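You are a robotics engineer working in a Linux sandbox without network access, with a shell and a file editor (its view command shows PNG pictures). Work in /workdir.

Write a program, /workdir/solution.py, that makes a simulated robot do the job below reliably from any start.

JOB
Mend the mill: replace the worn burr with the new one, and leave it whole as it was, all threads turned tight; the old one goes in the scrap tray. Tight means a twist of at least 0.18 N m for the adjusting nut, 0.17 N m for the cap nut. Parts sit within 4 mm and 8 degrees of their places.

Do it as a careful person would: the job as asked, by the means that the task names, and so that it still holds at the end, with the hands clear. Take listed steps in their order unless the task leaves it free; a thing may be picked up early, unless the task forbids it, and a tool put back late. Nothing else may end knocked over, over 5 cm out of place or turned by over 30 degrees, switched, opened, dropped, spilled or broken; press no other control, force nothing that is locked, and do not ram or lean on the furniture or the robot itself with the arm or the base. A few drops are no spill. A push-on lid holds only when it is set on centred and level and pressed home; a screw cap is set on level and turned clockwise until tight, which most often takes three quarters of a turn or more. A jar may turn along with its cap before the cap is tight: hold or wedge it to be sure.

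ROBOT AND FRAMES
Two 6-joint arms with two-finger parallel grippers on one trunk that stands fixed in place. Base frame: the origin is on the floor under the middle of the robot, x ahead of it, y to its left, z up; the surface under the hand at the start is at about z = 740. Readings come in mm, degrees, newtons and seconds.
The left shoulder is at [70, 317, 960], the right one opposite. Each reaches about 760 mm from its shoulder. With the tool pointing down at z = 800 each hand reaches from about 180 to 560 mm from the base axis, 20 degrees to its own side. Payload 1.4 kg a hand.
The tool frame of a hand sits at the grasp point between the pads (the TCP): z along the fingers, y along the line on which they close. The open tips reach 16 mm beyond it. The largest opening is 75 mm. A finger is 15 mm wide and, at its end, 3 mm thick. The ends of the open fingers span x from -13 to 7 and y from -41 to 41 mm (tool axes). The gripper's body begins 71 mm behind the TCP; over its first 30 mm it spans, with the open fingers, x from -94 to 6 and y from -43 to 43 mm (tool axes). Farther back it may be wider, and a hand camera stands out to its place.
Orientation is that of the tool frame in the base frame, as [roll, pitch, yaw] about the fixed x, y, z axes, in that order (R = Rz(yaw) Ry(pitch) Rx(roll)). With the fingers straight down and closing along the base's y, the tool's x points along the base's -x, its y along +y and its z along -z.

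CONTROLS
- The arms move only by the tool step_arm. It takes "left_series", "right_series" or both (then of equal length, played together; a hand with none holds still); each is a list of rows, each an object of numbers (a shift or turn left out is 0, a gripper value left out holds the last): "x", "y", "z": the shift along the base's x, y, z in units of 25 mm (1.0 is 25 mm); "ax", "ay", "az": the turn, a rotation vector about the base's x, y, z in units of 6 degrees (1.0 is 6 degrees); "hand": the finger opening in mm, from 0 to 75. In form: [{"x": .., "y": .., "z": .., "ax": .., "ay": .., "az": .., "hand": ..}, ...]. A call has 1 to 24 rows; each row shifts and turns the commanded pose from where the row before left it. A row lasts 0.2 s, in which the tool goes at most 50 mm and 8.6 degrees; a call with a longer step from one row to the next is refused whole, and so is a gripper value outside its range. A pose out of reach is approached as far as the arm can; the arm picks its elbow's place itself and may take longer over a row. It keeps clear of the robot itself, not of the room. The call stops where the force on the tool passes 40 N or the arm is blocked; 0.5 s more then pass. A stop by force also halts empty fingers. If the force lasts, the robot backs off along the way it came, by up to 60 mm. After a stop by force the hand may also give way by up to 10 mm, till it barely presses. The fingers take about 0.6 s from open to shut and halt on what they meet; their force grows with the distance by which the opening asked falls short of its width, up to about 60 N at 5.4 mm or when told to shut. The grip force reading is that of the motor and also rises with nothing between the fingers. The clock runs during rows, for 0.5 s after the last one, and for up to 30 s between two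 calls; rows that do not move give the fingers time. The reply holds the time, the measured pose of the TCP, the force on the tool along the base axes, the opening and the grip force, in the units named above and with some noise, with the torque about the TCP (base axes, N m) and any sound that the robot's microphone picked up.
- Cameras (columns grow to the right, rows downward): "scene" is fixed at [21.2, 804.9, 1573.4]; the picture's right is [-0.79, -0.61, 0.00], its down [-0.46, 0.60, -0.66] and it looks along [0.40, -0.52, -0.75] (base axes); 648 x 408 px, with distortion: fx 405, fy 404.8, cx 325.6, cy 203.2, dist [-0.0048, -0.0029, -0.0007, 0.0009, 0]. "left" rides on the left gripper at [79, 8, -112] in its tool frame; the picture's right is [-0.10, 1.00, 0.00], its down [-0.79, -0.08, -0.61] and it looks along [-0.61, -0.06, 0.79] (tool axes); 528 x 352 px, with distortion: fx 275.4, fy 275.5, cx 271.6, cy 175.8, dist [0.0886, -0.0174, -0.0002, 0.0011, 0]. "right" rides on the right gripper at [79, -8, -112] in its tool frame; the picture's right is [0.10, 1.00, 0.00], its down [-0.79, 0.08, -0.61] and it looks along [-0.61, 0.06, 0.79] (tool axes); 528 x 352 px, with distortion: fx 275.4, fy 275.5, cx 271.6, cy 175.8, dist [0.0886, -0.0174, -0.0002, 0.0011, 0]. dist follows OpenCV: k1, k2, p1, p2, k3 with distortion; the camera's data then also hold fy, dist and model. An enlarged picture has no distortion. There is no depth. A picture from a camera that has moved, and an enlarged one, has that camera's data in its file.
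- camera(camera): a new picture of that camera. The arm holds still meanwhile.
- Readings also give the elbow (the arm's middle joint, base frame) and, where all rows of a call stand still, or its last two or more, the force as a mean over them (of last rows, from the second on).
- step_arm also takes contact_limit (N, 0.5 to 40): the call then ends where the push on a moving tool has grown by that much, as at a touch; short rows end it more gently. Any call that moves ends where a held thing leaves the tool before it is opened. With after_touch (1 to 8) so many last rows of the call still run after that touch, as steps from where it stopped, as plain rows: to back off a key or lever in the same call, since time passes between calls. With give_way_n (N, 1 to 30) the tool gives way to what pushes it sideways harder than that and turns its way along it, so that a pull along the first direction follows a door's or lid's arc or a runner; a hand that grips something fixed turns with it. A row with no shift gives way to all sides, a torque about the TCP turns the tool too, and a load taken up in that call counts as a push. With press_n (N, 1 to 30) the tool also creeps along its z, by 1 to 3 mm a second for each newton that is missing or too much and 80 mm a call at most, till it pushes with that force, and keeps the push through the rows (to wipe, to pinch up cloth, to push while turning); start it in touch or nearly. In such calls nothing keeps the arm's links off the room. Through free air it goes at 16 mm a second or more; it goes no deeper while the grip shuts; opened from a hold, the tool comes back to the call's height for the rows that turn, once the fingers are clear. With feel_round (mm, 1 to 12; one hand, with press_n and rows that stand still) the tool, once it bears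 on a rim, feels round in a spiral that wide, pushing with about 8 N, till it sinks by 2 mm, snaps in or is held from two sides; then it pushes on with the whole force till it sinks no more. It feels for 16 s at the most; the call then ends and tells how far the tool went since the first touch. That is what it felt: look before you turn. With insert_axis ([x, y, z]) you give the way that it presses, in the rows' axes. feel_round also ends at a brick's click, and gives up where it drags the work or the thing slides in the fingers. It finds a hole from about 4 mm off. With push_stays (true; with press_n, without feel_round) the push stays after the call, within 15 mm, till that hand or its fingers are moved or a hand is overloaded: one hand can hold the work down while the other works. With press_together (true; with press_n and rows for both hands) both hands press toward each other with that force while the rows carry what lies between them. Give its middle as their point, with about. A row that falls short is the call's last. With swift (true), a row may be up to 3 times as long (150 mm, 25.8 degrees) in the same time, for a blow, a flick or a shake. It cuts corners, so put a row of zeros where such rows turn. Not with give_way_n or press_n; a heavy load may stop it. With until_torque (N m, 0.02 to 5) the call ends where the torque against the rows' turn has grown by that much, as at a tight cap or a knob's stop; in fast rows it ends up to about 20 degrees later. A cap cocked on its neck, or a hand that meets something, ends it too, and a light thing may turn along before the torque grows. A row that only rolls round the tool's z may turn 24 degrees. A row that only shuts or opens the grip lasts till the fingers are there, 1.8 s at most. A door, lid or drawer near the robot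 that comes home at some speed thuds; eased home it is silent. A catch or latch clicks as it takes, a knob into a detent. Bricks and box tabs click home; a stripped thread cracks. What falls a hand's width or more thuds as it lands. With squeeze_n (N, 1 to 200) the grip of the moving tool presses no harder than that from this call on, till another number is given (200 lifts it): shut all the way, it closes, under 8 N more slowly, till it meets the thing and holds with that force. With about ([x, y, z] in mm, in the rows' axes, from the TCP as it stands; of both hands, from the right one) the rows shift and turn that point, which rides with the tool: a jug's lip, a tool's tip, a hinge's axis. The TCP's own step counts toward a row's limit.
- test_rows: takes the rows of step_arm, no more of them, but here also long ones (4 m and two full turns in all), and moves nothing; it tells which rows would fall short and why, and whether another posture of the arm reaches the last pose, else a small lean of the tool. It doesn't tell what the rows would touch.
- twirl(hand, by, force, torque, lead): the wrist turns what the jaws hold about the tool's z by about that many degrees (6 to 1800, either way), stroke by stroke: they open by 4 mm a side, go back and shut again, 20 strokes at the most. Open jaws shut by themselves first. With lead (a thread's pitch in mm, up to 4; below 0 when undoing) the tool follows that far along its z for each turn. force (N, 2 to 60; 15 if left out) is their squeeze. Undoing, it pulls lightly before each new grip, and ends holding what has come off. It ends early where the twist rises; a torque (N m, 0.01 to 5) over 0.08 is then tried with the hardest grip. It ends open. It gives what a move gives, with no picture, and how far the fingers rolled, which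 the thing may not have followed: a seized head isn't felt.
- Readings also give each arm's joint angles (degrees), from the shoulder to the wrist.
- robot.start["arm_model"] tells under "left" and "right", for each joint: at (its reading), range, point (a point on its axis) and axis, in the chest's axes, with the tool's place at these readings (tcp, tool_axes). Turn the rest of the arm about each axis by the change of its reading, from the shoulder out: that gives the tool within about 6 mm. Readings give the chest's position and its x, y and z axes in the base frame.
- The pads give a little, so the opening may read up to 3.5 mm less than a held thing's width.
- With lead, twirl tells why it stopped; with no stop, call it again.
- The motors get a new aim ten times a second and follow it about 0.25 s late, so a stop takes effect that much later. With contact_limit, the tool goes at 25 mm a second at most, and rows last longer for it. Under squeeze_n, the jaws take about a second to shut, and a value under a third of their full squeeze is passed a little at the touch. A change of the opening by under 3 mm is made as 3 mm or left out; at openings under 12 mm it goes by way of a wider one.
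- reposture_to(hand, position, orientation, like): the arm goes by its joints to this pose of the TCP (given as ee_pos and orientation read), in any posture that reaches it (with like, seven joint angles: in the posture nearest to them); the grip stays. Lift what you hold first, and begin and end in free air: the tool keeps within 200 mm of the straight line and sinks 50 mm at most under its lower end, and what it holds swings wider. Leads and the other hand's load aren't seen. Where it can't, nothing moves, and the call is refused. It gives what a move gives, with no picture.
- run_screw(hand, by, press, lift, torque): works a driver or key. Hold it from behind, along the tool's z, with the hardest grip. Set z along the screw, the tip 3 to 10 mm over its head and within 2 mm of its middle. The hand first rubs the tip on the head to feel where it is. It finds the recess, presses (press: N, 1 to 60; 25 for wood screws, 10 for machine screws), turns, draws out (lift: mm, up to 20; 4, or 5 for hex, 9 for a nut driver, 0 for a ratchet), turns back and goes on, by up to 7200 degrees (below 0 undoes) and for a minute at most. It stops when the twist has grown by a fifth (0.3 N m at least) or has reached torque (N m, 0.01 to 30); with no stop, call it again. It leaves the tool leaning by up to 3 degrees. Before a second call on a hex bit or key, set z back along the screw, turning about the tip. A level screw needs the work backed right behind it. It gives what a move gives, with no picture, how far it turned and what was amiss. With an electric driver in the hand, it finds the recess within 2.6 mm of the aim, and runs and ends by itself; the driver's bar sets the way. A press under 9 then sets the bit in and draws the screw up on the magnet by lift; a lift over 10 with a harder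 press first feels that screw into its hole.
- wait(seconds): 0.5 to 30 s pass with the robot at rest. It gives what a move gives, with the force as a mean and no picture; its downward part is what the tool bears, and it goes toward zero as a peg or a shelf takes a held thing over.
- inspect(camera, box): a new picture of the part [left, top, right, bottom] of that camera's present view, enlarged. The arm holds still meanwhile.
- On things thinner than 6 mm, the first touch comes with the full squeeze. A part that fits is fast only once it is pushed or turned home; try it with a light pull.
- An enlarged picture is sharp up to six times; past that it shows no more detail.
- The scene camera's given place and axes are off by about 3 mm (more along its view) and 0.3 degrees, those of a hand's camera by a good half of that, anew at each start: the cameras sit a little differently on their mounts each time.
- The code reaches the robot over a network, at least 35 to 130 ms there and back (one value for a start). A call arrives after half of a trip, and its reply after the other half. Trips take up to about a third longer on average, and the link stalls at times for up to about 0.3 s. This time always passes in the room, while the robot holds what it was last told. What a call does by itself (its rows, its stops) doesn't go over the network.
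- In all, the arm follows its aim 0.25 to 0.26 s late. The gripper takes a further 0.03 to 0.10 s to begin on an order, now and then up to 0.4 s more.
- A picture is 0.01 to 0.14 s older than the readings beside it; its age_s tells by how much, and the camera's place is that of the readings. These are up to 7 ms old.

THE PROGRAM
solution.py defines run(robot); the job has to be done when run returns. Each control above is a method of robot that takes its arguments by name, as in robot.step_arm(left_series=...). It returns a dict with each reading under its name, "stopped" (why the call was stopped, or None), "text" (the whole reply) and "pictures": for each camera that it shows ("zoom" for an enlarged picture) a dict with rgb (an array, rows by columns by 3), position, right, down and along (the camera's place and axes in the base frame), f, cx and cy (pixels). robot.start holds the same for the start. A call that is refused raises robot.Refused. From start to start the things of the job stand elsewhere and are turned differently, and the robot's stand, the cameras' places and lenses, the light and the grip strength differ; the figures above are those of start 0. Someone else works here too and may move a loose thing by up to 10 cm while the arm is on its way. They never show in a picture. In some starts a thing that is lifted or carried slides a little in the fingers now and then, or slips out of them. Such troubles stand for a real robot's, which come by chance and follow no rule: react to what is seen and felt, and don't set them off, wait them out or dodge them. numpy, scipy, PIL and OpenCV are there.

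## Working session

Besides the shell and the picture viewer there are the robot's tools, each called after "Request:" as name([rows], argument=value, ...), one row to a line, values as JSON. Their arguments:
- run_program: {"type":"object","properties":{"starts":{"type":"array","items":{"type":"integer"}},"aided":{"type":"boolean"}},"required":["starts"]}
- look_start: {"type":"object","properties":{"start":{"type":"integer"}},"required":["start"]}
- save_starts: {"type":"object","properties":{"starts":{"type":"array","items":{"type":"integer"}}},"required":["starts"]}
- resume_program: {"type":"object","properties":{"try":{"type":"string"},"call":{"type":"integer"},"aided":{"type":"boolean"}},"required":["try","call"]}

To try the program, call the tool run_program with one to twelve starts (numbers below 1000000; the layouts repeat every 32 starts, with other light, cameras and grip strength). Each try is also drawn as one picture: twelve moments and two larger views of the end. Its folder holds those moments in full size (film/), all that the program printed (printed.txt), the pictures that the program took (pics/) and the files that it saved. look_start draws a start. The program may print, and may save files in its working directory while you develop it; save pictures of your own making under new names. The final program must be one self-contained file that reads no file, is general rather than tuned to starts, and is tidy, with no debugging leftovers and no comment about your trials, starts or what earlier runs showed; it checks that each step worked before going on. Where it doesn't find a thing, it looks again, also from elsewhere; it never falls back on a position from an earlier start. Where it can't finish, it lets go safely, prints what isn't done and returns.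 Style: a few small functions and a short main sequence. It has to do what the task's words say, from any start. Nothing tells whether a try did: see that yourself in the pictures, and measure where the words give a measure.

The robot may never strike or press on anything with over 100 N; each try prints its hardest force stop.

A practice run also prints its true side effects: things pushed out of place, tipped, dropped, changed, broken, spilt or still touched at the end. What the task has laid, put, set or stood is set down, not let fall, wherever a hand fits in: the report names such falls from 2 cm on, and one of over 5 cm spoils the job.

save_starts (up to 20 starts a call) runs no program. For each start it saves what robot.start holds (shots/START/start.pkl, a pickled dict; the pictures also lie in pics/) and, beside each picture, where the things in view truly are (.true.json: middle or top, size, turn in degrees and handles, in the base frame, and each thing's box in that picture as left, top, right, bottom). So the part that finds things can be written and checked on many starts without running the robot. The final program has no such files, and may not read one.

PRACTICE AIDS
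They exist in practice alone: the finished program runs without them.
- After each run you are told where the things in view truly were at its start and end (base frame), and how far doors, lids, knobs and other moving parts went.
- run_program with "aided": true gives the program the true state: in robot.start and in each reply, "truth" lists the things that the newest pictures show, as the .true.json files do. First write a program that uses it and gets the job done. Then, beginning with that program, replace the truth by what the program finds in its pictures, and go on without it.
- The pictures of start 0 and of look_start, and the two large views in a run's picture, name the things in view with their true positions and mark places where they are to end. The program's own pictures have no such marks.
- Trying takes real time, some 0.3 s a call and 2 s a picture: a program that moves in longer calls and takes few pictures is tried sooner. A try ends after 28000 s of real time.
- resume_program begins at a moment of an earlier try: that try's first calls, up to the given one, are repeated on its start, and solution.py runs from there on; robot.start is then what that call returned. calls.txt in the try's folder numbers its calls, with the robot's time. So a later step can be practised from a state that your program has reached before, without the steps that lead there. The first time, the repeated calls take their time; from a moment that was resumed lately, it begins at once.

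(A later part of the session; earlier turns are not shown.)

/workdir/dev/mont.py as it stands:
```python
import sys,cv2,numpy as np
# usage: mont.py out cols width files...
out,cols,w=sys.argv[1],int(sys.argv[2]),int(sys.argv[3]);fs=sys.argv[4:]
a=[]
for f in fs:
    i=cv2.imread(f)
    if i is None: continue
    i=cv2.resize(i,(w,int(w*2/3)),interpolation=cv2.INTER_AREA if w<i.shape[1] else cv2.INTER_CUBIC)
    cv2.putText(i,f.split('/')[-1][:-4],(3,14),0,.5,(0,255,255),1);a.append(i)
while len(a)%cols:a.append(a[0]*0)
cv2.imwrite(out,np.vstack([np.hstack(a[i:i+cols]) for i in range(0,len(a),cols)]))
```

Request:
run_program(starts=[212,213,214,215,216,217,218,219,220,221,222,223])

```text
start 212: the program ran to its end; ended at 1735 s after 1225 calls; force stops 0; side effects: none; picture: runs/043_start212/film.png
truly, at the start (base frame, mm): coffee mill middle [394.0, -79.0, 822.0], turned -136.0 degrees; grounds drawer middle [383.0, -67.0, 772.0], turned -136.0 degrees; burr middle [467.0, -195.0, 753.0], turned -112.0 degrees; copper hopper cover middle [394.0, -79.0, 865.0], turned -136.0 degrees; crank handle middle [362.0, -110.0, 901.0], turned -136.0 degrees; cap nut middle [394.0, -79.0, 903.0], turned -136.0 degrees; scrap tray middle [262.0, -303.0, 751.0], turned -63.0 degrees; leaflet middle [644.0, -315.0, 873.0], turned -126.0 degrees
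truly, at the end (base frame, mm): coffee mill middle [394.0, -79.0, 822.0], turned -136.0 degrees; grounds drawer middle [383.0, -67.0, 772.0], turned -136.0 degrees; copper hopper cover middle [394.0, -79.0, 865.0], turned -135.0 degrees; crank handle middle [362.0, -110.0, 901.0], turned -136.0 degrees; cap nut middle [394.0, -79.0, 903.0], turned 160.0 degrees; worn burr middle [258.0, -296.0, 757.0], turned -167.0 degrees; scrap tray middle [262.0, -303.0, 751.0], turned -62.0 degrees

start 213: the program ran to its end; ended at 1850 s after 1291 calls; force stops 0; side effects: none; picture: runs/043_start213/film.png
truly, at the start (base frame, mm): coffee mill middle [420.0, 212.0, 822.0], turned -98.0 degrees; grounds drawer middle [404.0, 214.0, 772.0], turned -98.0 degrees; burr middle [489.0, 54.0, 753.0], turned -160.0 degrees; copper hopper cover middle [420.0, 212.0, 865.0], turned -98.0 degrees; crank handle middle [414.0, 168.0, 901.0], turned -98.0 degrees; cap nut middle [420.0, 212.0, 903.0], turned -98.0 degrees; scrap top [460.0, -170.0, 744.0], turned -95.0 degrees; scrap tray middle [460.0, -170.0, 751.0], turned -95.0 degrees; leaflet middle [693.0, 112.0, 873.0], turned -80.0 degrees
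truly, at the end (base frame, mm): coffee mill middle [420.0, 212.0, 822.0], turned -98.0 degrees; grounds drawer middle [404.0, 214.0, 772.0], turned -98.0 degrees; copper hopper cover middle [420.0, 212.0, 865.0], turned -97.0 degrees; crank handle middle [412.0, 168.0, 901.0], turned -100.0 degrees; adjusting nut middle [420.0, 212.0, 858.0], turned 5.0 degrees; cap nut middle [420.0, 212.0, 903.0], turned -2.0 degrees; worn burr middle [467.0, -169.0, 757.0], turned -168.0 degrees; scrap top [460.0, -170.0, 744.0], turned -95.0 degrees
Another go: the adjusting nut is not where it should be.

start 214: the program ran to its end; ended at 1924 s after 1403 calls; force stops 0; side effects: none; picture: runs/043_start214/film.png
truly, at the start (base frame, mm): coffee mill middle [451.0, 75.0, 822.0], turned -52.0 degrees; grounds drawer middle [438.0, 65.0, 772.0], turned -52.0 degrees; burr middle [594.0, -1.0, 753.0], turned -152.0 degrees; copper hopper cover middle [451.0, 75.0, 865.0], turned -52.0 degrees; crank handle middle [478.0, 39.0, 901.0], turned -53.0 degrees; cap nut middle [451.0, 75.0, 903.0], turned -52.0 degrees; scrap top [494.0, -174.0, 744.0], turned 165.0 degrees; scrap tray middle [494.0, -174.0, 751.0], turned 165.0 degrees
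truly, at the end (base frame, mm): coffee mill middle [451.0, 75.0, 822.0], turned -53.0 degrees; grounds drawer middle [438.0, 65.0, 772.0], turned -53.0 degrees; copper hopper cover middle [451.0, 74.0, 865.0], turned -51.0 degrees; crank handle middle [476.0, 38.0, 901.0], turned -55.0 degrees; cap nut middle [451.0, 75.0, 903.0], turned 49.0 degrees; worn burr middle [497.0, -177.0, 757.0], turned -98.0 degrees; scrap top [494.0, -174.0, 744.0], turned 165.0 degrees

start 215: the program ran to its end; ended at 1483 s after 1089 calls; force stops 0; side effects: none; picture: runs/043_start215/film.png
truly, at the start (base frame, mm): coffee mill middle [469.0, 211.0, 822.0], turned -173.0 degrees; grounds drawer middle [467.0, 227.0, 772.0], turned -173.0 degrees; burr middle [561.0, 58.0, 753.0], turned 17.0 degrees; copper hopper cover middle [469.0, 211.0, 865.0], turned -173.0 degrees; crank handle middle [425.0, 206.0, 901.0], turned -173.0 degrees; cap nut middle [469.0, 211.0, 903.0], turned -173.0 degrees; scrap tray middle [540.0, -110.0, 751.0], turned -90.0 degrees; leaflet middle [788.0, 105.0, 873.0], turned -79.0 degrees
truly, at the end (base frame, mm): coffee mill middle [476.0, 212.0, 822.0], turned -176.0 degrees; grounds drawer middle [474.0, 228.0, 772.0], turned -176.0 degrees; grinding ring middle [476.0, 213.0, 824.0], turned -176.0 degrees; burr middle [476.0, 212.0, 831.0], turned 28.0 degrees; spacer sleeve middle [476.0, 212.0, 848.0], turned -157.0 degrees; copper hopper cover middle [362.0, 28.0, 755.0], turned 155.0 degrees; crank handle middle [332.0, 494.0, 760.0], turned -143.0 degrees; adjusting nut middle [454.0, 303.0, 745.0], turned 31.0 degrees; cap nut middle [403.0, 410.0, 750.0], turned -61.0 degrees; worn burr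 middle [540.0, -116.0, 757.0], turned 115.0 degrees; scrap top [540.0, -110.0, 744.0], turned -90.0 degrees
Another go: stopped in row 5 (left hand): the held thing left the tool; the commanded pose is now the measured one.
Another go: the adjusting nut is not in the fingers.
Another go: the adjusting nut is not in the fingers.
Another go: the adjusting nut is not in the fingers.
Another go: the adjusting nut is not in the fingers.
Another go: the adjusting nut is not in the fingers.
Another go: the adjusting nut is not in the fingers.
Another go: the adjusting nut is not in the fingers.
Another go: the adjusting nut is not in the fingers.
Stopped: the adjusting nut resists all goes. Not done: fit the adjusting nut, tighten the adjusting nut, fit the cover, fit the crank, point the crank, fit the cap nut, lock the cap nut

start 216: the program ran to its end; ended at 1250 s after 984 calls; force stops 0; side effects: none; picture: runs/043_start216/film.png
truly, at the start (base frame, mm): coffee mill middle [388.0, 48.0, 822.0], turned -76.0 degrees; grounds drawer middle [372.0, 44.0, 772.0], turned -76.0 degrees; burr middle [549.0, 52.0, 753.0], turned -146.0 degrees; copper hopper cover middle [388.0, 48.0, 865.0], turned -76.0 degrees; crank handle middle [399.0, 5.0, 901.0], turned -76.0 degrees; cap nut middle [388.0, 48.0, 903.0], turned -76.0 degrees; scrap top [460.0, -141.0, 744.0], turned 94.0 degrees; scrap tray middle [460.0, -141.0, 751.0], turned 94.0 degrees
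truly, at the end (base frame, mm): coffee mill middle [388.0, 48.0, 822.0], turned -76.0 degrees; grounds drawer middle [372.0, 44.0, 772.0], turned -75.0 degrees; grinding ring middle [388.0, 48.0, 824.0], turned -75.0 degrees; burr middle [388.0, 48.0, 831.0], turned -137.0 degrees; spacer sleeve middle [387.0, 48.0, 848.0], turned -72.0 degrees; copper hopper cover middle [375.0, 484.0, 755.0], turned -13.0 degrees; crank handle middle [420.0, 381.0, 760.0], turned 13.0 degrees; adjusting nut middle [435.0, 250.0, 745.0], turned -72.0 degrees; cap nut middle [394.0, 265.0, 750.0], turned -80.0 degrees; worn burr middle [456.0, -142.0, 757.0], turned -114.0 degrees; scrap top [461.0, -140.0, 744.0], turned 94.0 degrees
Another go: the adjusting nut is not where it should be.
Another go: no arm can stand the fallen adjusting nut up.
Another go: no arm can stand the fallen adjusting nut up.
Another go: no arm can stand the fallen adjusting nut up.
Another go: no arm can stand the fallen adjusting nut up.
Another go: no arm can stand the fallen adjusting nut up.
Another go: no arm can stand the fallen adjusting nut up.
Another go: no arm can stand the fallen adjusting nut up.
Another go: no arm can stand the fallen adjusting nut up.
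Stopped: the adjusting nut resists all goes. Not done: fit the adjusting nut, tighten the adjusting nut, fit the cover, fit the crank, point the crank, fit the cap nut, lock the cap nut

start 217: the program ran to its end; ended at 2064 s after 1541 calls; force stops 0; side effects: none; picture: runs/043_start217/film.png
truly, at the start (base frame, mm): coffee mill middle [477.0, 211.0, 822.0], turned -62.0 degrees; grounds drawer middle [463.0, 204.0, 772.0], turned -62.0 degrees; burr middle [521.0, -64.0, 753.0], turned 53.0 degrees; copper hopper cover middle [477.0, 211.0, 865.0], turned -62.0 degrees; crank handle middle [498.0, 172.0, 901.0], turned -62.0 degrees; cap nut middle [477.0, 211.0, 903.0], turned -62.0 degrees; scrap tray middle [490.0, -210.0, 751.0], turned -90.0 degrees; leaflet middle [780.0, 110.0, 873.0], turned -88.0 degrees
truly, at the end (base frame, mm): coffee mill middle [478.0, 211.0, 822.0], turned -62.0 degrees; grounds drawer middle [463.0, 204.0, 772.0], turned -62.0 degrees; copper hopper cover middle [478.0, 211.0, 865.0], turned -60.0 degrees; crank handle middle [497.0, 171.0, 901.0], turned -65.0 degrees; cap nut middle [478.0, 211.0, 903.0], turned -63.0 degrees; worn burr middle [488.0, -208.0, 757.0], turned -143.0 degrees; scrap top [490.0, -210.0, 744.0], turned -90.0 degrees
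Another go: the crank is not where it should be.

start 218: the program ran to its end; ended at 1785 s after 1267 calls; force stops 0; side effects: none; picture: runs/043_start218/film.png
truly, at the start (base frame, mm): coffee mill middle [442.0, 185.0, 822.0], turned -140.0 degrees; grounds drawer middle [431.0, 198.0, 772.0], turned -140.0 degrees; burr middle [307.0, 191.0, 753.0], turned 143.0 degrees; copper hopper cover middle [442.0, 185.0, 865.0], turned -140.0 degrees; crank handle middle [407.0, 157.0, 901.0], turned -140.0 degrees; cap nut middle [442.0, 185.0, 903.0], turned -140.0 degrees; scrap top [440.0, -60.0, 744.0], turned -90.0 degrees; scrap tray middle [440.0, -60.0, 751.0], turned -90.0 degrees; leaflet middle [696.0, 326.0, 873.0], turned -102.0 degrees
truly, at the end (base frame, mm): coffee mill middle [442.0, 186.0, 822.0], turned -141.0 degrees; grounds drawer middle [432.0, 198.0, 772.0], turned -141.0 degrees; copper hopper cover middle [442.0, 186.0, 865.0], turned -141.0 degrees; crank handle middle [406.0, 159.0, 901.0], turned -143.0 degrees; cap nut middle [442.0, 186.0, 903.0], turned -43.0 degrees; worn burr middle [441.0, -61.0, 757.0], turned -168.0 degrees; scrap top [440.0, -60.0, 744.0], turned -90.0 degrees

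start 219: the program ran to its end; ended at 2005 s after 1517 calls; force stops 0; side effects: none; picture: runs/043_start219/film.png
truly, at the start (base frame, mm): coffee mill middle [508.0, 143.0, 822.0], turned -139.0 degrees; grounds drawer middle [497.0, 155.0, 772.0], turned -139.0 degrees; burr middle [654.0, 50.0, 753.0], turned -84.0 degrees; copper hopper cover middle [508.0, 143.0, 865.0], turned -139.0 degrees; crank handle middle [474.0, 114.0, 901.0], turned -139.0 degrees; cap nut middle [508.0, 143.0, 903.0], turned -139.0 degrees; scrap top [640.0, -160.0, 744.0], turned -90.0 degrees; scrap tray middle [640.0, -160.0, 751.0], turned -90.0 degrees
truly, at the end (base frame, mm): coffee mill middle [508.0, 143.0, 822.0], turned -139.0 degrees; grounds drawer middle [497.0, 155.0, 772.0], turned -139.0 degrees; grinding ring middle [507.0, 144.0, 824.0], turned -139.0 degrees; burr middle [508.0, 143.0, 831.0], turned -123.0 degrees; spacer sleeve middle [507.0, 144.0, 848.0], turned -143.0 degrees; copper hopper cover middle [507.0, 144.0, 865.0], turned -165.0 degrees; crank handle middle [474.0, 115.0, 901.0], turned -141.0 degrees; cap nut middle [508.0, 143.0, 903.0], turned -39.0 degrees; worn burr middle [653.0, -154.0, 757.0], turned 170.0 degrees; scrap top [640.0, -160.0, 744.0], turned -90.0 degrees
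Another go: the new burr is not where it should be.

start 220: the program ran to its end; ended at 1790 s after 1274 calls; force stops 0; side effects: none; picture: runs/043_start220/film.png
truly, at the start (base frame, mm): coffee mill middle [405.0, 221.0, 822.0], turned -147.0 degrees; grounds drawer middle [397.0, 235.0, 772.0], turned -147.0 degrees; burr middle [455.0, 91.0, 753.0], turned -59.0 degrees; copper hopper cover middle [405.0, 221.0, 865.0], turned -147.0 degrees; crank handle middle [368.0, 197.0, 901.0], turned -147.0 degrees; cap nut middle [405.0, 221.0, 903.0], turned -147.0 degrees; scrap top [330.0, -41.0, 744.0], turned -145.0 degrees; scrap tray middle [330.0, -41.0, 751.0], turned -145.0 degrees; leaflet middle [760.0, 204.0, 873.0], turned -97.0 degrees
truly, at the end (base frame, mm): coffee mill middle [406.0, 222.0, 822.0], turned -147.0 degrees; grounds drawer middle [397.0, 235.0, 772.0], turned -147.0 degrees; copper hopper cover middle [406.0, 222.0, 865.0], turned -147.0 degrees; crank handle middle [368.0, 198.0, 901.0], turned -148.0 degrees; cap nut middle [406.0, 222.0, 903.0], turned -143.0 degrees; worn burr middle [331.0, -39.0, 757.0], turned 173.0 degrees; scrap top [330.0, -41.0, 744.0], turned -145.0 degrees
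Another go: stopped in row 8 (left hand): the held thing left the tool; the commanded pose is now the measured one.
Another go: the crank is not where it should be.

start 221: the program ran to its end; ended at 2544 s after 1895 calls; force stops 0; side effects: none; picture: runs/043_start221/film.png
truly, at the start (base frame, mm): coffee mill middle [511.0, 136.0, 822.0], turned -40.0 degrees; grounds drawer middle [501.0, 124.0, 772.0], turned -40.0 degrees; burr middle [327.0, 125.0, 753.0], turned 156.0 degrees; copper hopper cover middle [511.0, 136.0, 865.0], turned -40.0 degrees; crank handle middle [546.0, 108.0, 901.0], turned -40.0 degrees; cap nut middle [511.0, 136.0, 903.0], turned -40.0 degrees; scrap top [490.0, -160.0, 744.0], turned -90.0 degrees; scrap tray middle [490.0, -160.0, 751.0], turned -90.0 degrees; leaflet middle [785.0, 108.0, 873.0], turned -88.0 degrees
truly, at the end (base frame, mm): coffee mill middle [511.0, 136.0, 822.0], turned -40.0 degrees; grounds drawer middle [501.0, 124.0, 772.0], turned -40.0 degrees; copper hopper cover middle [511.0, 137.0, 865.0], turned -38.0 degrees; crank handle middle [543.0, 106.0, 901.0], turned -44.0 degrees; cap nut middle [511.0, 136.0, 903.0], turned -43.0 degrees; worn burr middle [489.0, -163.0, 757.0], turned -112.0 degrees; scrap top [490.0, -160.0, 744.0], turned -90.0 degrees

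start 222: the program ran to its end; ended at 2002 s after 1433 calls; force stops 0; side effects: none; picture: runs/043_start222/film.png
truly, at the start (base frame, mm): coffee mill middle [462.0, 80.0, 822.0], turned -53.0 degrees; grounds drawer middle [449.0, 71.0, 772.0], turned -53.0 degrees; burr middle [393.0, -59.0, 753.0], turned 60.0 degrees; copper hopper cover middle [462.0, 80.0, 865.0], turned -53.0 degrees; crank handle middle [488.0, 45.0, 901.0], turned -53.0 degrees; cap nut middle [462.0, 80.0, 903.0], turned -53.0 degrees; scrap top [490.0, -160.0, 744.0], turned -90.0 degrees; scrap tray middle [490.0, -160.0, 751.0], turned -90.0 degrees; leaflet middle [761.0, 136.0, 873.0], turned -82.0 degrees
truly, at the end (base frame, mm): coffee mill middle [462.0, 80.0, 822.0], turned -53.0 degrees; grounds drawer middle [449.0, 71.0, 772.0], turned -53.0 degrees; copper hopper cover middle [461.0, 80.0, 865.0], turned -53.0 degrees; crank handle middle [488.0, 45.0, 901.0], turned -55.0 degrees; cap nut middle [462.0, 80.0, 903.0], turned -14.0 degrees; worn burr middle [498.0, -163.0, 757.0], turned -112.0 degrees; scrap top [490.0, -160.0, 744.0], turned -90.0 degrees

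start 223: the program ran to its end; ended at 1854 s after 1363 calls; force stops 0; side effects: none; picture: runs/043_start223/film.png
truly, at the start (base frame, mm): coffee mill middle [445.0, 261.0, 822.0], turned -131.0 degrees; grounds drawer middle [433.0, 271.0, 772.0], turned -131.0 degrees; burr middle [312.0, 143.0, 753.0], turned -61.0 degrees; copper hopper cover middle [445.0, 261.0, 865.0], turned -131.0 degrees; crank handle middle [416.0, 227.0, 901.0], turned -131.0 degrees; cap nut middle [445.0, 261.0, 903.0], turned -131.0 degrees; scrap top [440.0, -110.0, 744.0], turned -90.0 degrees; scrap tray middle [440.0, -110.0, 751.0], turned -90.0 degrees; leaflet middle [687.0, 210.0, 873.0], turned -83.0 degrees
truly, at the end (base frame, mm): coffee mill middle [445.0, 261.0, 822.0], turned -131.0 degrees; grounds drawer middle [434.0, 271.0, 772.0], turned -131.0 degrees; copper hopper cover middle [446.0, 260.0, 865.0], turned -136.0 degrees; crank handle middle [416.0, 228.0, 901.0], turned -131.0 degrees; cap nut middle [445.0, 261.0, 903.0], turned -22.0 degrees; worn burr middle [439.0, -116.0, 757.0], turned -174.0 degrees; scrap top [440.0, -110.0, 744.0], turned -90.0 degrees
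```

View /workdir/runs/043_start215/film.png

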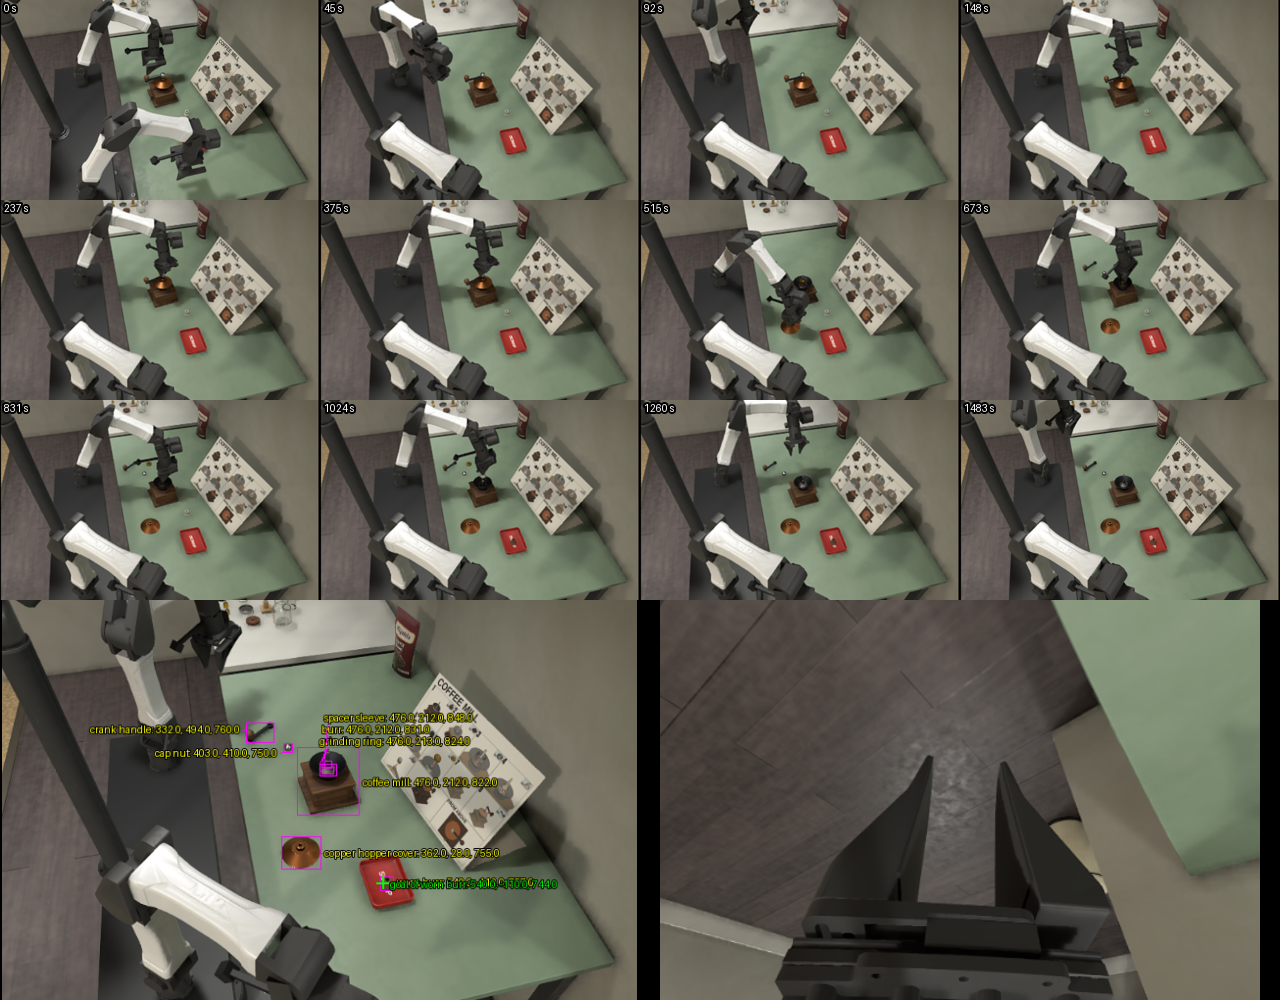

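View /workdir/runs/043_start216/film.png

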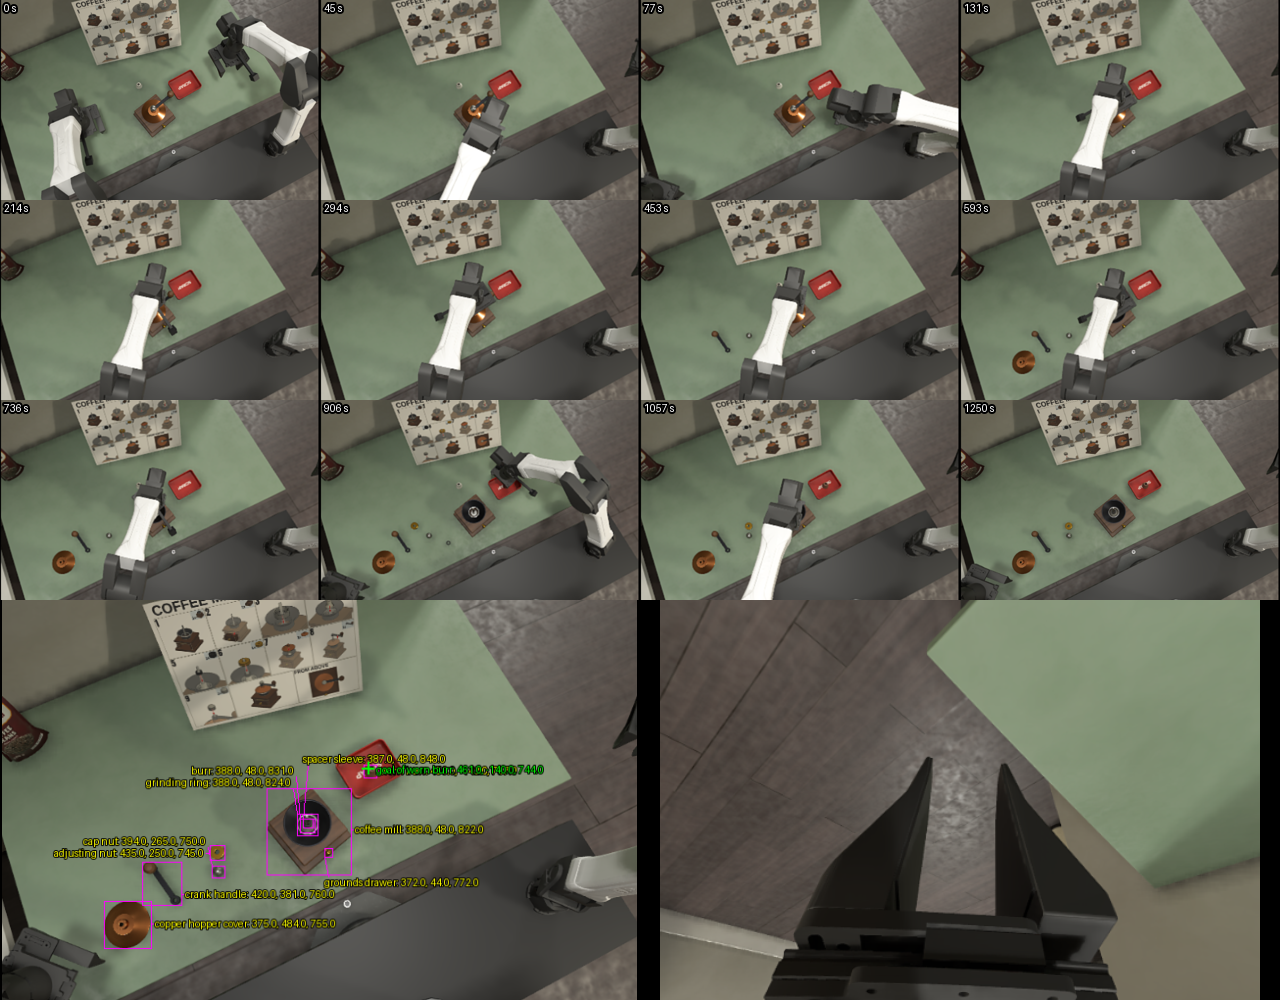

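```bash
cd /workdir; ls runs/043_start215 runs/043_start216; ls runs/043_start215/pics | wc -l; cat dev/fn.sh; cat dev/wrap.py; cat dev/dv.sh; tail -5 runs/043_start215/calls.txt | cut -c1-400
```

```text
runs/043_start215:
calls.txt
film
film.png
pics
printed.txt
solution.py

runs/043_start216:
calls.txt
film
film.png
pics
printed.txt
solution.py
392
S () 
{ 
    awk -v a=$2 -v b=$3 '$1>=a && $1<=b' runs/$1/steps.txt | sed 's/  */ /g; s/\[ /[/g; s/-0\. /0 /g; s/ 0\. / 0 /g' | cut -c1-135
}
L () 
{ 
    awk -v a=$2 -v b=$3 '{n=substr($1,2)+0} n>=a && n<=b' runs/$1/log.txt | grep -v -E "CHECK|millC|q0.[0-4]|close_on|=> None|=> True|draw_up|let_go" | sed 's/  */ /g; s/\[ /[/g' | cut -c1-140
}
"""dev wrapper: logs what core does"""
import sys,time,pickle,traceback;sys.path.insert(0,'/workdir/dev')
import core;from core import *;import tools;from tools import Proxy,draw
import numpy as np
hook=tools.hook;hook(core)
LOG=dict(robot=None,views=[],job=None)
NAMES={MILL:'coffee mill',NEW:'burr',WORN:'worn burr',SPACER:'spacer sleeve',NUT:'adjusting nut',COVER:'copper hopper cover',CRANK:'crank handle',CAP:'cap nut',TRAY:'scrap'}
def nm(shapes):
    if isinstance(shapes[0],Gripper): return 'grip'
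    for t in NAMES:
        for k,f in enumerate(t.forms):
            if shapes is f.shapes: return (t.name.split()[-1] if t not in(CAP,) else 'cap')+(str(k) if k else '')
    return 'mill'
DEPTH=[0]
LOGF=open('log.txt','a')
def P(*a): print('#%d t%.0f'%(LOG['robot'].n,LOG['robot'].t),' '*DEPTH[0],*a,flush=True,file=LOGF)
ofit=View.fit;orec=View.recognise;INREC=[0]
def keep(v,name,f):
    k=len(LOG['views']);LOG['views'].append(1)
    im=draw(v,1.5);cv2.putText(im,f"#{LOG['robot'].n} {name} q{f.quality:.2f}",(5,25),0,.8,(0,255,255),2)
    cv2.imwrite(f"v{LOG['robot'].n:04d}_{k:03d}_{name}.jpg",im)
    P('see',name,'q%.2f'%f.quality,f.change.round(1),'n',len(v.all[-1]['u']) if v.all else 0)
def dump(kind,v,shapes,a,k,f):
    pickle.dump((kind,nm(shapes),LOG['robot'].n,v.picture,v.pose,v.screens,shapes,a,k,tuple(f),dict(LOG['robot'].truth)),FITF);FITF.flush()
FITF=open('fits.pkl','ab')
def spy(name,tag):
    old=getattr(View,name)
    def g(s,shapes,*a,**k):
        INREC[0]+=1
        try: f=old(s,shapes,*a,**k)
        finally: INREC[0]-=1
        if name=='fit' and s.last: s.last['fit']=f
        if not INREC[0]:
            s.all=[L for L in getattr(s,'all',[]) if L.get('fit') is f]
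            keep(s,nm(shapes)+tag,f);dump(name,s,shapes,a,k,f)
        return f
    setattr(View,name,g)
spy('fit','F');spy('recognise','');spy('refine','C')
def short(x):
    if isinstance(x,Thing): return x.name
    if isinstance(x,Arm): return x.side
    if isinstance(x,dict): return '{}'
    if isinstance(x,np.ndarray) and x.shape==(4,4): return f'{x[:3,3].round(1)}y{yaw_of(x):.0f}t{np.degrees(np.arccos(min(1,abs(x[2,2])))):.0f}'
    if isinstance(x,(tuple,list)): return '('+', '.join(map(short,x))+')'
    if isinstance(x,(float,np.floating)): return '%.2f'%x
    return str(x)
def trace(cls,name,state=False):
    old=getattr(cls,name)
    def f(s,*a,**k):
        if cls is Job: LOG['job']=s
        P(name,*map(short,a),*[f'{n}={short(v)}' for n,v in k.items()]);DEPTH[0]+=1
        try: r=old(s,*a,**k)
        finally: DEPTH[0]-=1
        A=s.arm if cls is Job else s
        if r is not None or state: P('=>',short(r),*([ 'F',A['contact_force'],A['wrist_torque'],'w',A['gripper_width']] if state else []))
        return r
    f.__name__=name;setattr(cls,name,f)
for n in 'survey crank_error seize lock search tip_up plan_tipping check_tray empty_hand get_bearings plan take draw_up put_in_tray let_go set_down put_on unscrew screw tighten swing_crank recover carry'.split():
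    if hasattr(Job,n): trace(Job,n)
for n in 'slide twist close_on'.split(): trace(Job,n,True)
ocal=Arm.calibrate
def cal(s,*a,**k):
    r=ocal(s,*a,**k)
    if r and s.maha>4: P('maha %.1f'%s.maha)
    return r
Arm.calibrate=cal
THINGS=[f for t in NAMES for f in t.forms]
class Pk(pickle.Pickler):
    def persistent_id(s,o):
        if isinstance(o,Thing): return THINGS.index(o)
        if isinstance(o,Proxy): return 'robot'
class Un(pickle.Unpickler):
    def persistent_load(s,i): return LOG['robot'] if i=='robot' else THINGS[i]
def checkpoint(job,tag):
    r=LOG['robot'];P('CHECKPOINT',r.all,tag)
    with open(f'ck{r.all}.pkl','wb') as f: Pk(f).dump((job,r.n,r.all,r.truth))
def restore(path):
    job,n,al,tr=Un(open(path,'rb')).load();r=LOG['robot'];r.n,r.all,r.truth=n,al,tr;LOG['job']=job
    return job
def before(cls,name,fn):
    old=getattr(cls,name)
    def f(s,*a,**k):
        fn(s,*a,**k);return old(s,*a,**k)
    f.__name__=name;setattr(cls,name,f)
def after(cls,name,fn):
    old=getattr(cls,name)
    def f(s,*a,**k):
        r=old(s,*a,**k);fn(s,*a,**k);return r
    f.__name__=name;setattr(cls,name,f)
before(Job,'persist',lambda j,st,p: checkpoint(j,st.__name__+' '+p.name))
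before(Job,'recover',lambda j,p: checkpoint(j,'recover '+p.name))
def crank_truth(j,nut,*a,**k):
    if nut is CAP and j.crank_yaw is not None and NEW in j.stack:
        r=LOG['robot'];r.camera(camera='scene');t=r.truth
        if 'crank handle' in t: P('TRUTH crank',t['crank handle']['yaw'],t['crank handle']['tilt'],'cap z',t['cap nut']['foot_top_z'],'mill',t['coffee mill']['yaw'])
def watch_crank():
    for n in('twist','tighten'): after(Job,n,crank_truth)
    before(Job,'screw',crank_truth)
def go(robot,main=None):
    robot=LOG['robot']=Proxy(robot);robot.out=LOGF;robot.calls=open('steps.txt','w');t=time.time()
    try: (main or core.run)(robot)
    except Exception as e: traceback.print_exc(file=LOGF);print('FAILED',repr(e))
    P('END real %.0fs cpu %.0fs'%(time.time()-t,time.process_time()))
def tilt_truth(j,part):
    r=LOG['robot'];t=r.truth.get(NAMES[part]);P('TRUTH',part.name,t and (t['centre'],t['tilt']),'seen as',part.forms.index(j.form(part)))
def topple(j,part,k):
    """experiment: let a part fall over"""
    pose=j.pose(part)
    hold,heads=(KNOB,(90,-90)) if part is CRANK else (part.hold,(0,))
    for (first,last),arm,h in product([(42,-30),(35,-30)] if k%2==0 else [(-20,48),(-10,48),(0,48),(42,-30)],j.arms,heads):
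        grasp=pinch(hold,h,first);src=j.stance(arm,part,pose,grasp,10,yaw_of(pose) if part is CRANK else None,True)
        if src is None: continue
        tipped=pinch(hold,h,last);tg=j.destination(arm,part,tipped,None,arm)
        if tg is not None: break
    else: return P('NO TOPPLE')
    j.use(arm);w=part.width
    if part is CRANK: part.width=26
    try:
        j.take(part,src,grasp);arm.go(arm.above(arm.pose()));j.held[part]=inv(tipped)
        arm.travel(raised(tg,35+20*k)@tipped);j.let_go(part,j.loose)
    finally: part.width=w
    j.note(part,tg,j.loose);arm.call('wait',seconds=2)
def right(j,part):
    def step(p):
        tilt_truth(j,p)
        if j.form(p) is p: return True
        j.tip_up(p)
    step.__name__='right'
    try: j.find(part);j.persist(step,part)
    except Trouble as e: P('GAVEUP',e);j.empty_hand(j.form(part));return False
    return True
#!/bin/bash
printf "import sys;sys.path.insert(0,'/workdir/dev')\nfrom wrap import *\ndef run(robot): go(robot)\n" > /workdir/solution.py
1085 1474.2 s step_arm
1086 1476.0 s step_arm
1087 1477.6 s step_arm
1088 1481.8 s step_arm
1089 1482.6 s step_arm
```

```bash
cd /workdir; ls runs/043_start215/pics | grep -v json | tail -110 | tr '\n' ' '; echo; ls runs/043_start216/pics | grep -v json | tail -50 | tr '\n' ' '; grep -n -v step_arm runs/043_start216/calls.txt | tail -45 | tr '\n' ';'
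```

```text
161_zoom.png 209_zoom.png 210_zoom.png 258_zoom.png 259_zoom.png 297_zoom.png 301_zoom.png 314_zoom.png 318_zoom.png 319_zoom.png 323_zoom.png 334_zoom.png 335_zoom.png 339_zoom.png 342_zoom.png 343_zoom.png 357_zoom.png 361_zoom.png 374_zoom.png 378_zoom.png 381_zoom.png 382_zoom.png 400_zoom.png 404_zoom.png 417_zoom.png 421_zoom.png 429_zoom.png 430_zoom.png 464_zoom.png 465_zoom.png 507_zoom.png 508_zoom.png 540_zoom.png 541_zoom.png 586_zoom.png 590_zoom.png 602_zoom.png 606_zoom.png 611_zoom.png 612_zoom.png 630_zoom.png 634_zoom.png 646_zoom.png 659_zoom.png 662_zoom.png 663_zoom.png 681_zoom.png 685_zoom.png 697_zoom.png 706_zoom.png 709_zoom.png 717_zoom.png 721_zoom.png 722_zoom.png 735_zoom.png 736_zoom.png 743_zoom.png 754_zoom.png 760_zoom.png 765_zoom.png 766_zoom.png 771_zoom.png 804_zoom.png 805_zoom.png 809_zoom.png 812_zoom.png 817_zoom.png 822_zoom.png 823_zoom.png 826_zoom.png 854_zoom.png 855_zoom.png 859_zoom.png 868_zoom.png 876_zoom.png 884_zoom.png 885_left.png 886_zoom.png 891_zoom.png 892_left.png 893_zoom.png 897_zoom.png 901_zoom.png 906_zoom.png 917_zoom.png 918_left.png 919_zoom.png 923_zoom.png 924_left.png 925_zoom.png 929_zoom.png 933_zoom.png 940_zoom.png 951_zoom.png 952_left.png 953_zoom.png 954_zoom.png 955_zoom.png 959_zoom.png 960_left.png 961_zoom.png 965_zoom.png 969_zoom.png 977_zoom.png 989_zoom.png 990_left.png 991_zoom.png 995_zoom.png 996_left.png 997_zoom.png 
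891_left.png 892_zoom.png 896_zoom.png 903_zoom.png 904_left.png 905_zoom.png 906_zoom.png 907_zoom.png 908_zoom.png 909_zoom.png 910_zoom.png 914_zoom.png 915_left.png 916_zoom.png 920_zoom.png 928_zoom.png 929_left.png 930_zoom.png 931_zoom.png 932_zoom.png 933_zoom.png 937_zoom.png 938_left.png 939_zoom.png 943_zoom.png 950_zoom.png 951_left.png 952_zoom.png 953_zoom.png 954_zoom.png 955_zoom.png 956_zoom.png 960_zoom.png 961_left.png 962_zoom.png 966_zoom.png 973_zoom.png 974_left.png 975_zoom.png 976_zoom.png 977_zoom.png 978_zoom.png 979_zoom.png 980_zoom.png 985_zoom.png 986_left.png 987_zoom.png 991_zoom.png 998_zoom.png 999_left.png 899:899 1151.2 s inspect;900:900 1151.5 s camera;901:901 1151.6 s inspect;905:905 1156.1 s inspect;906:906 1161.4 s wait;912:912 1165.5 s inspect;913:913 1165.8 s camera;914:914 1166.0 s inspect;915:915 1167.5 s inspect;916:916 1169.0 s inspect;917:917 1170.5 s inspect;918:918 1171.8 s inspect;919:919 1173.3 s inspect;923:923 1177.7 s inspect;924:924 1178.0 s camera;925:925 1178.1 s inspect;929:929 1182.6 s inspect;930:930 1186.7 s wait;936:936 1190.9 s inspect;937:937 1192.2 s camera;938:938 1192.4 s inspect;939:939 1194.0 s inspect;940:940 1195.4 s inspect;941:941 1196.8 s inspect;942:942 1198.2 s inspect;943:943 1199.8 s inspect;947:947 1204.2 s inspect;948:948 1204.4 s camera;949:949 1204.5 s inspect;953:953 1209.1 s inspect;954:954 1214.2 s wait;960:960 1218.6 s inspect;961:961 1220.1 s camera;962:962 1220.3 s inspect;963:963 1221.9 s inspect;964:964 1223.4 s inspect;965:965 1224.8 s inspect;966:966 1226.4 s inspect;967:967 1227.8 s inspect;968:968 1229.0 s inspect;972:972 1233.4 s inspect;973:973 1233.7 s camera;974:974 1233.8 s inspect;978:978 1238.4 s inspect;979:979 1244.0 s wait;
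```

```bash
cd /workdir; P=runs/043_start216/pics; ls $P | grep -v json | sort -n | awk -F_ '$1>=795 && $1<=910' | tr '\n' ' '; python3 dev/mont.py /tmp/m.png 5 320 $(ls $P | grep -v json | sort -n | awk -F_ '$1>=805 && $1<=910{print "'$P'/"$0}' | tail -25)
P=runs/043_start215/pics; python3 dev/mont.py /tmp/m2.png 5 320 $(ls $P | grep -v json | sort -n | awk -F_ '$1>=868 && $1<=977{print "'$P'/"$0}' | head -30)
```

```text
807_zoom.png 808_zoom.png 813_zoom.png 816_zoom.png 820_zoom.png 825_zoom.png 826_zoom.png 831_zoom.png 853_zoom.png 854_zoom.png 858_zoom.png 865_zoom.png 866_left.png 867_zoom.png 871_zoom.png 879_zoom.png 880_left.png 881_zoom.png 882_zoom.png 883_zoom.png 884_zoom.png 885_zoom.png 886_zoom.png 890_zoom.png 891_left.png 892_zoom.png 896_zoom.png 903_zoom.png 904_left.png 905_zoom.png 906_zoom.png 907_zoom.png 908_zoom.png 909_zoom.png 910_zoom.png 
```

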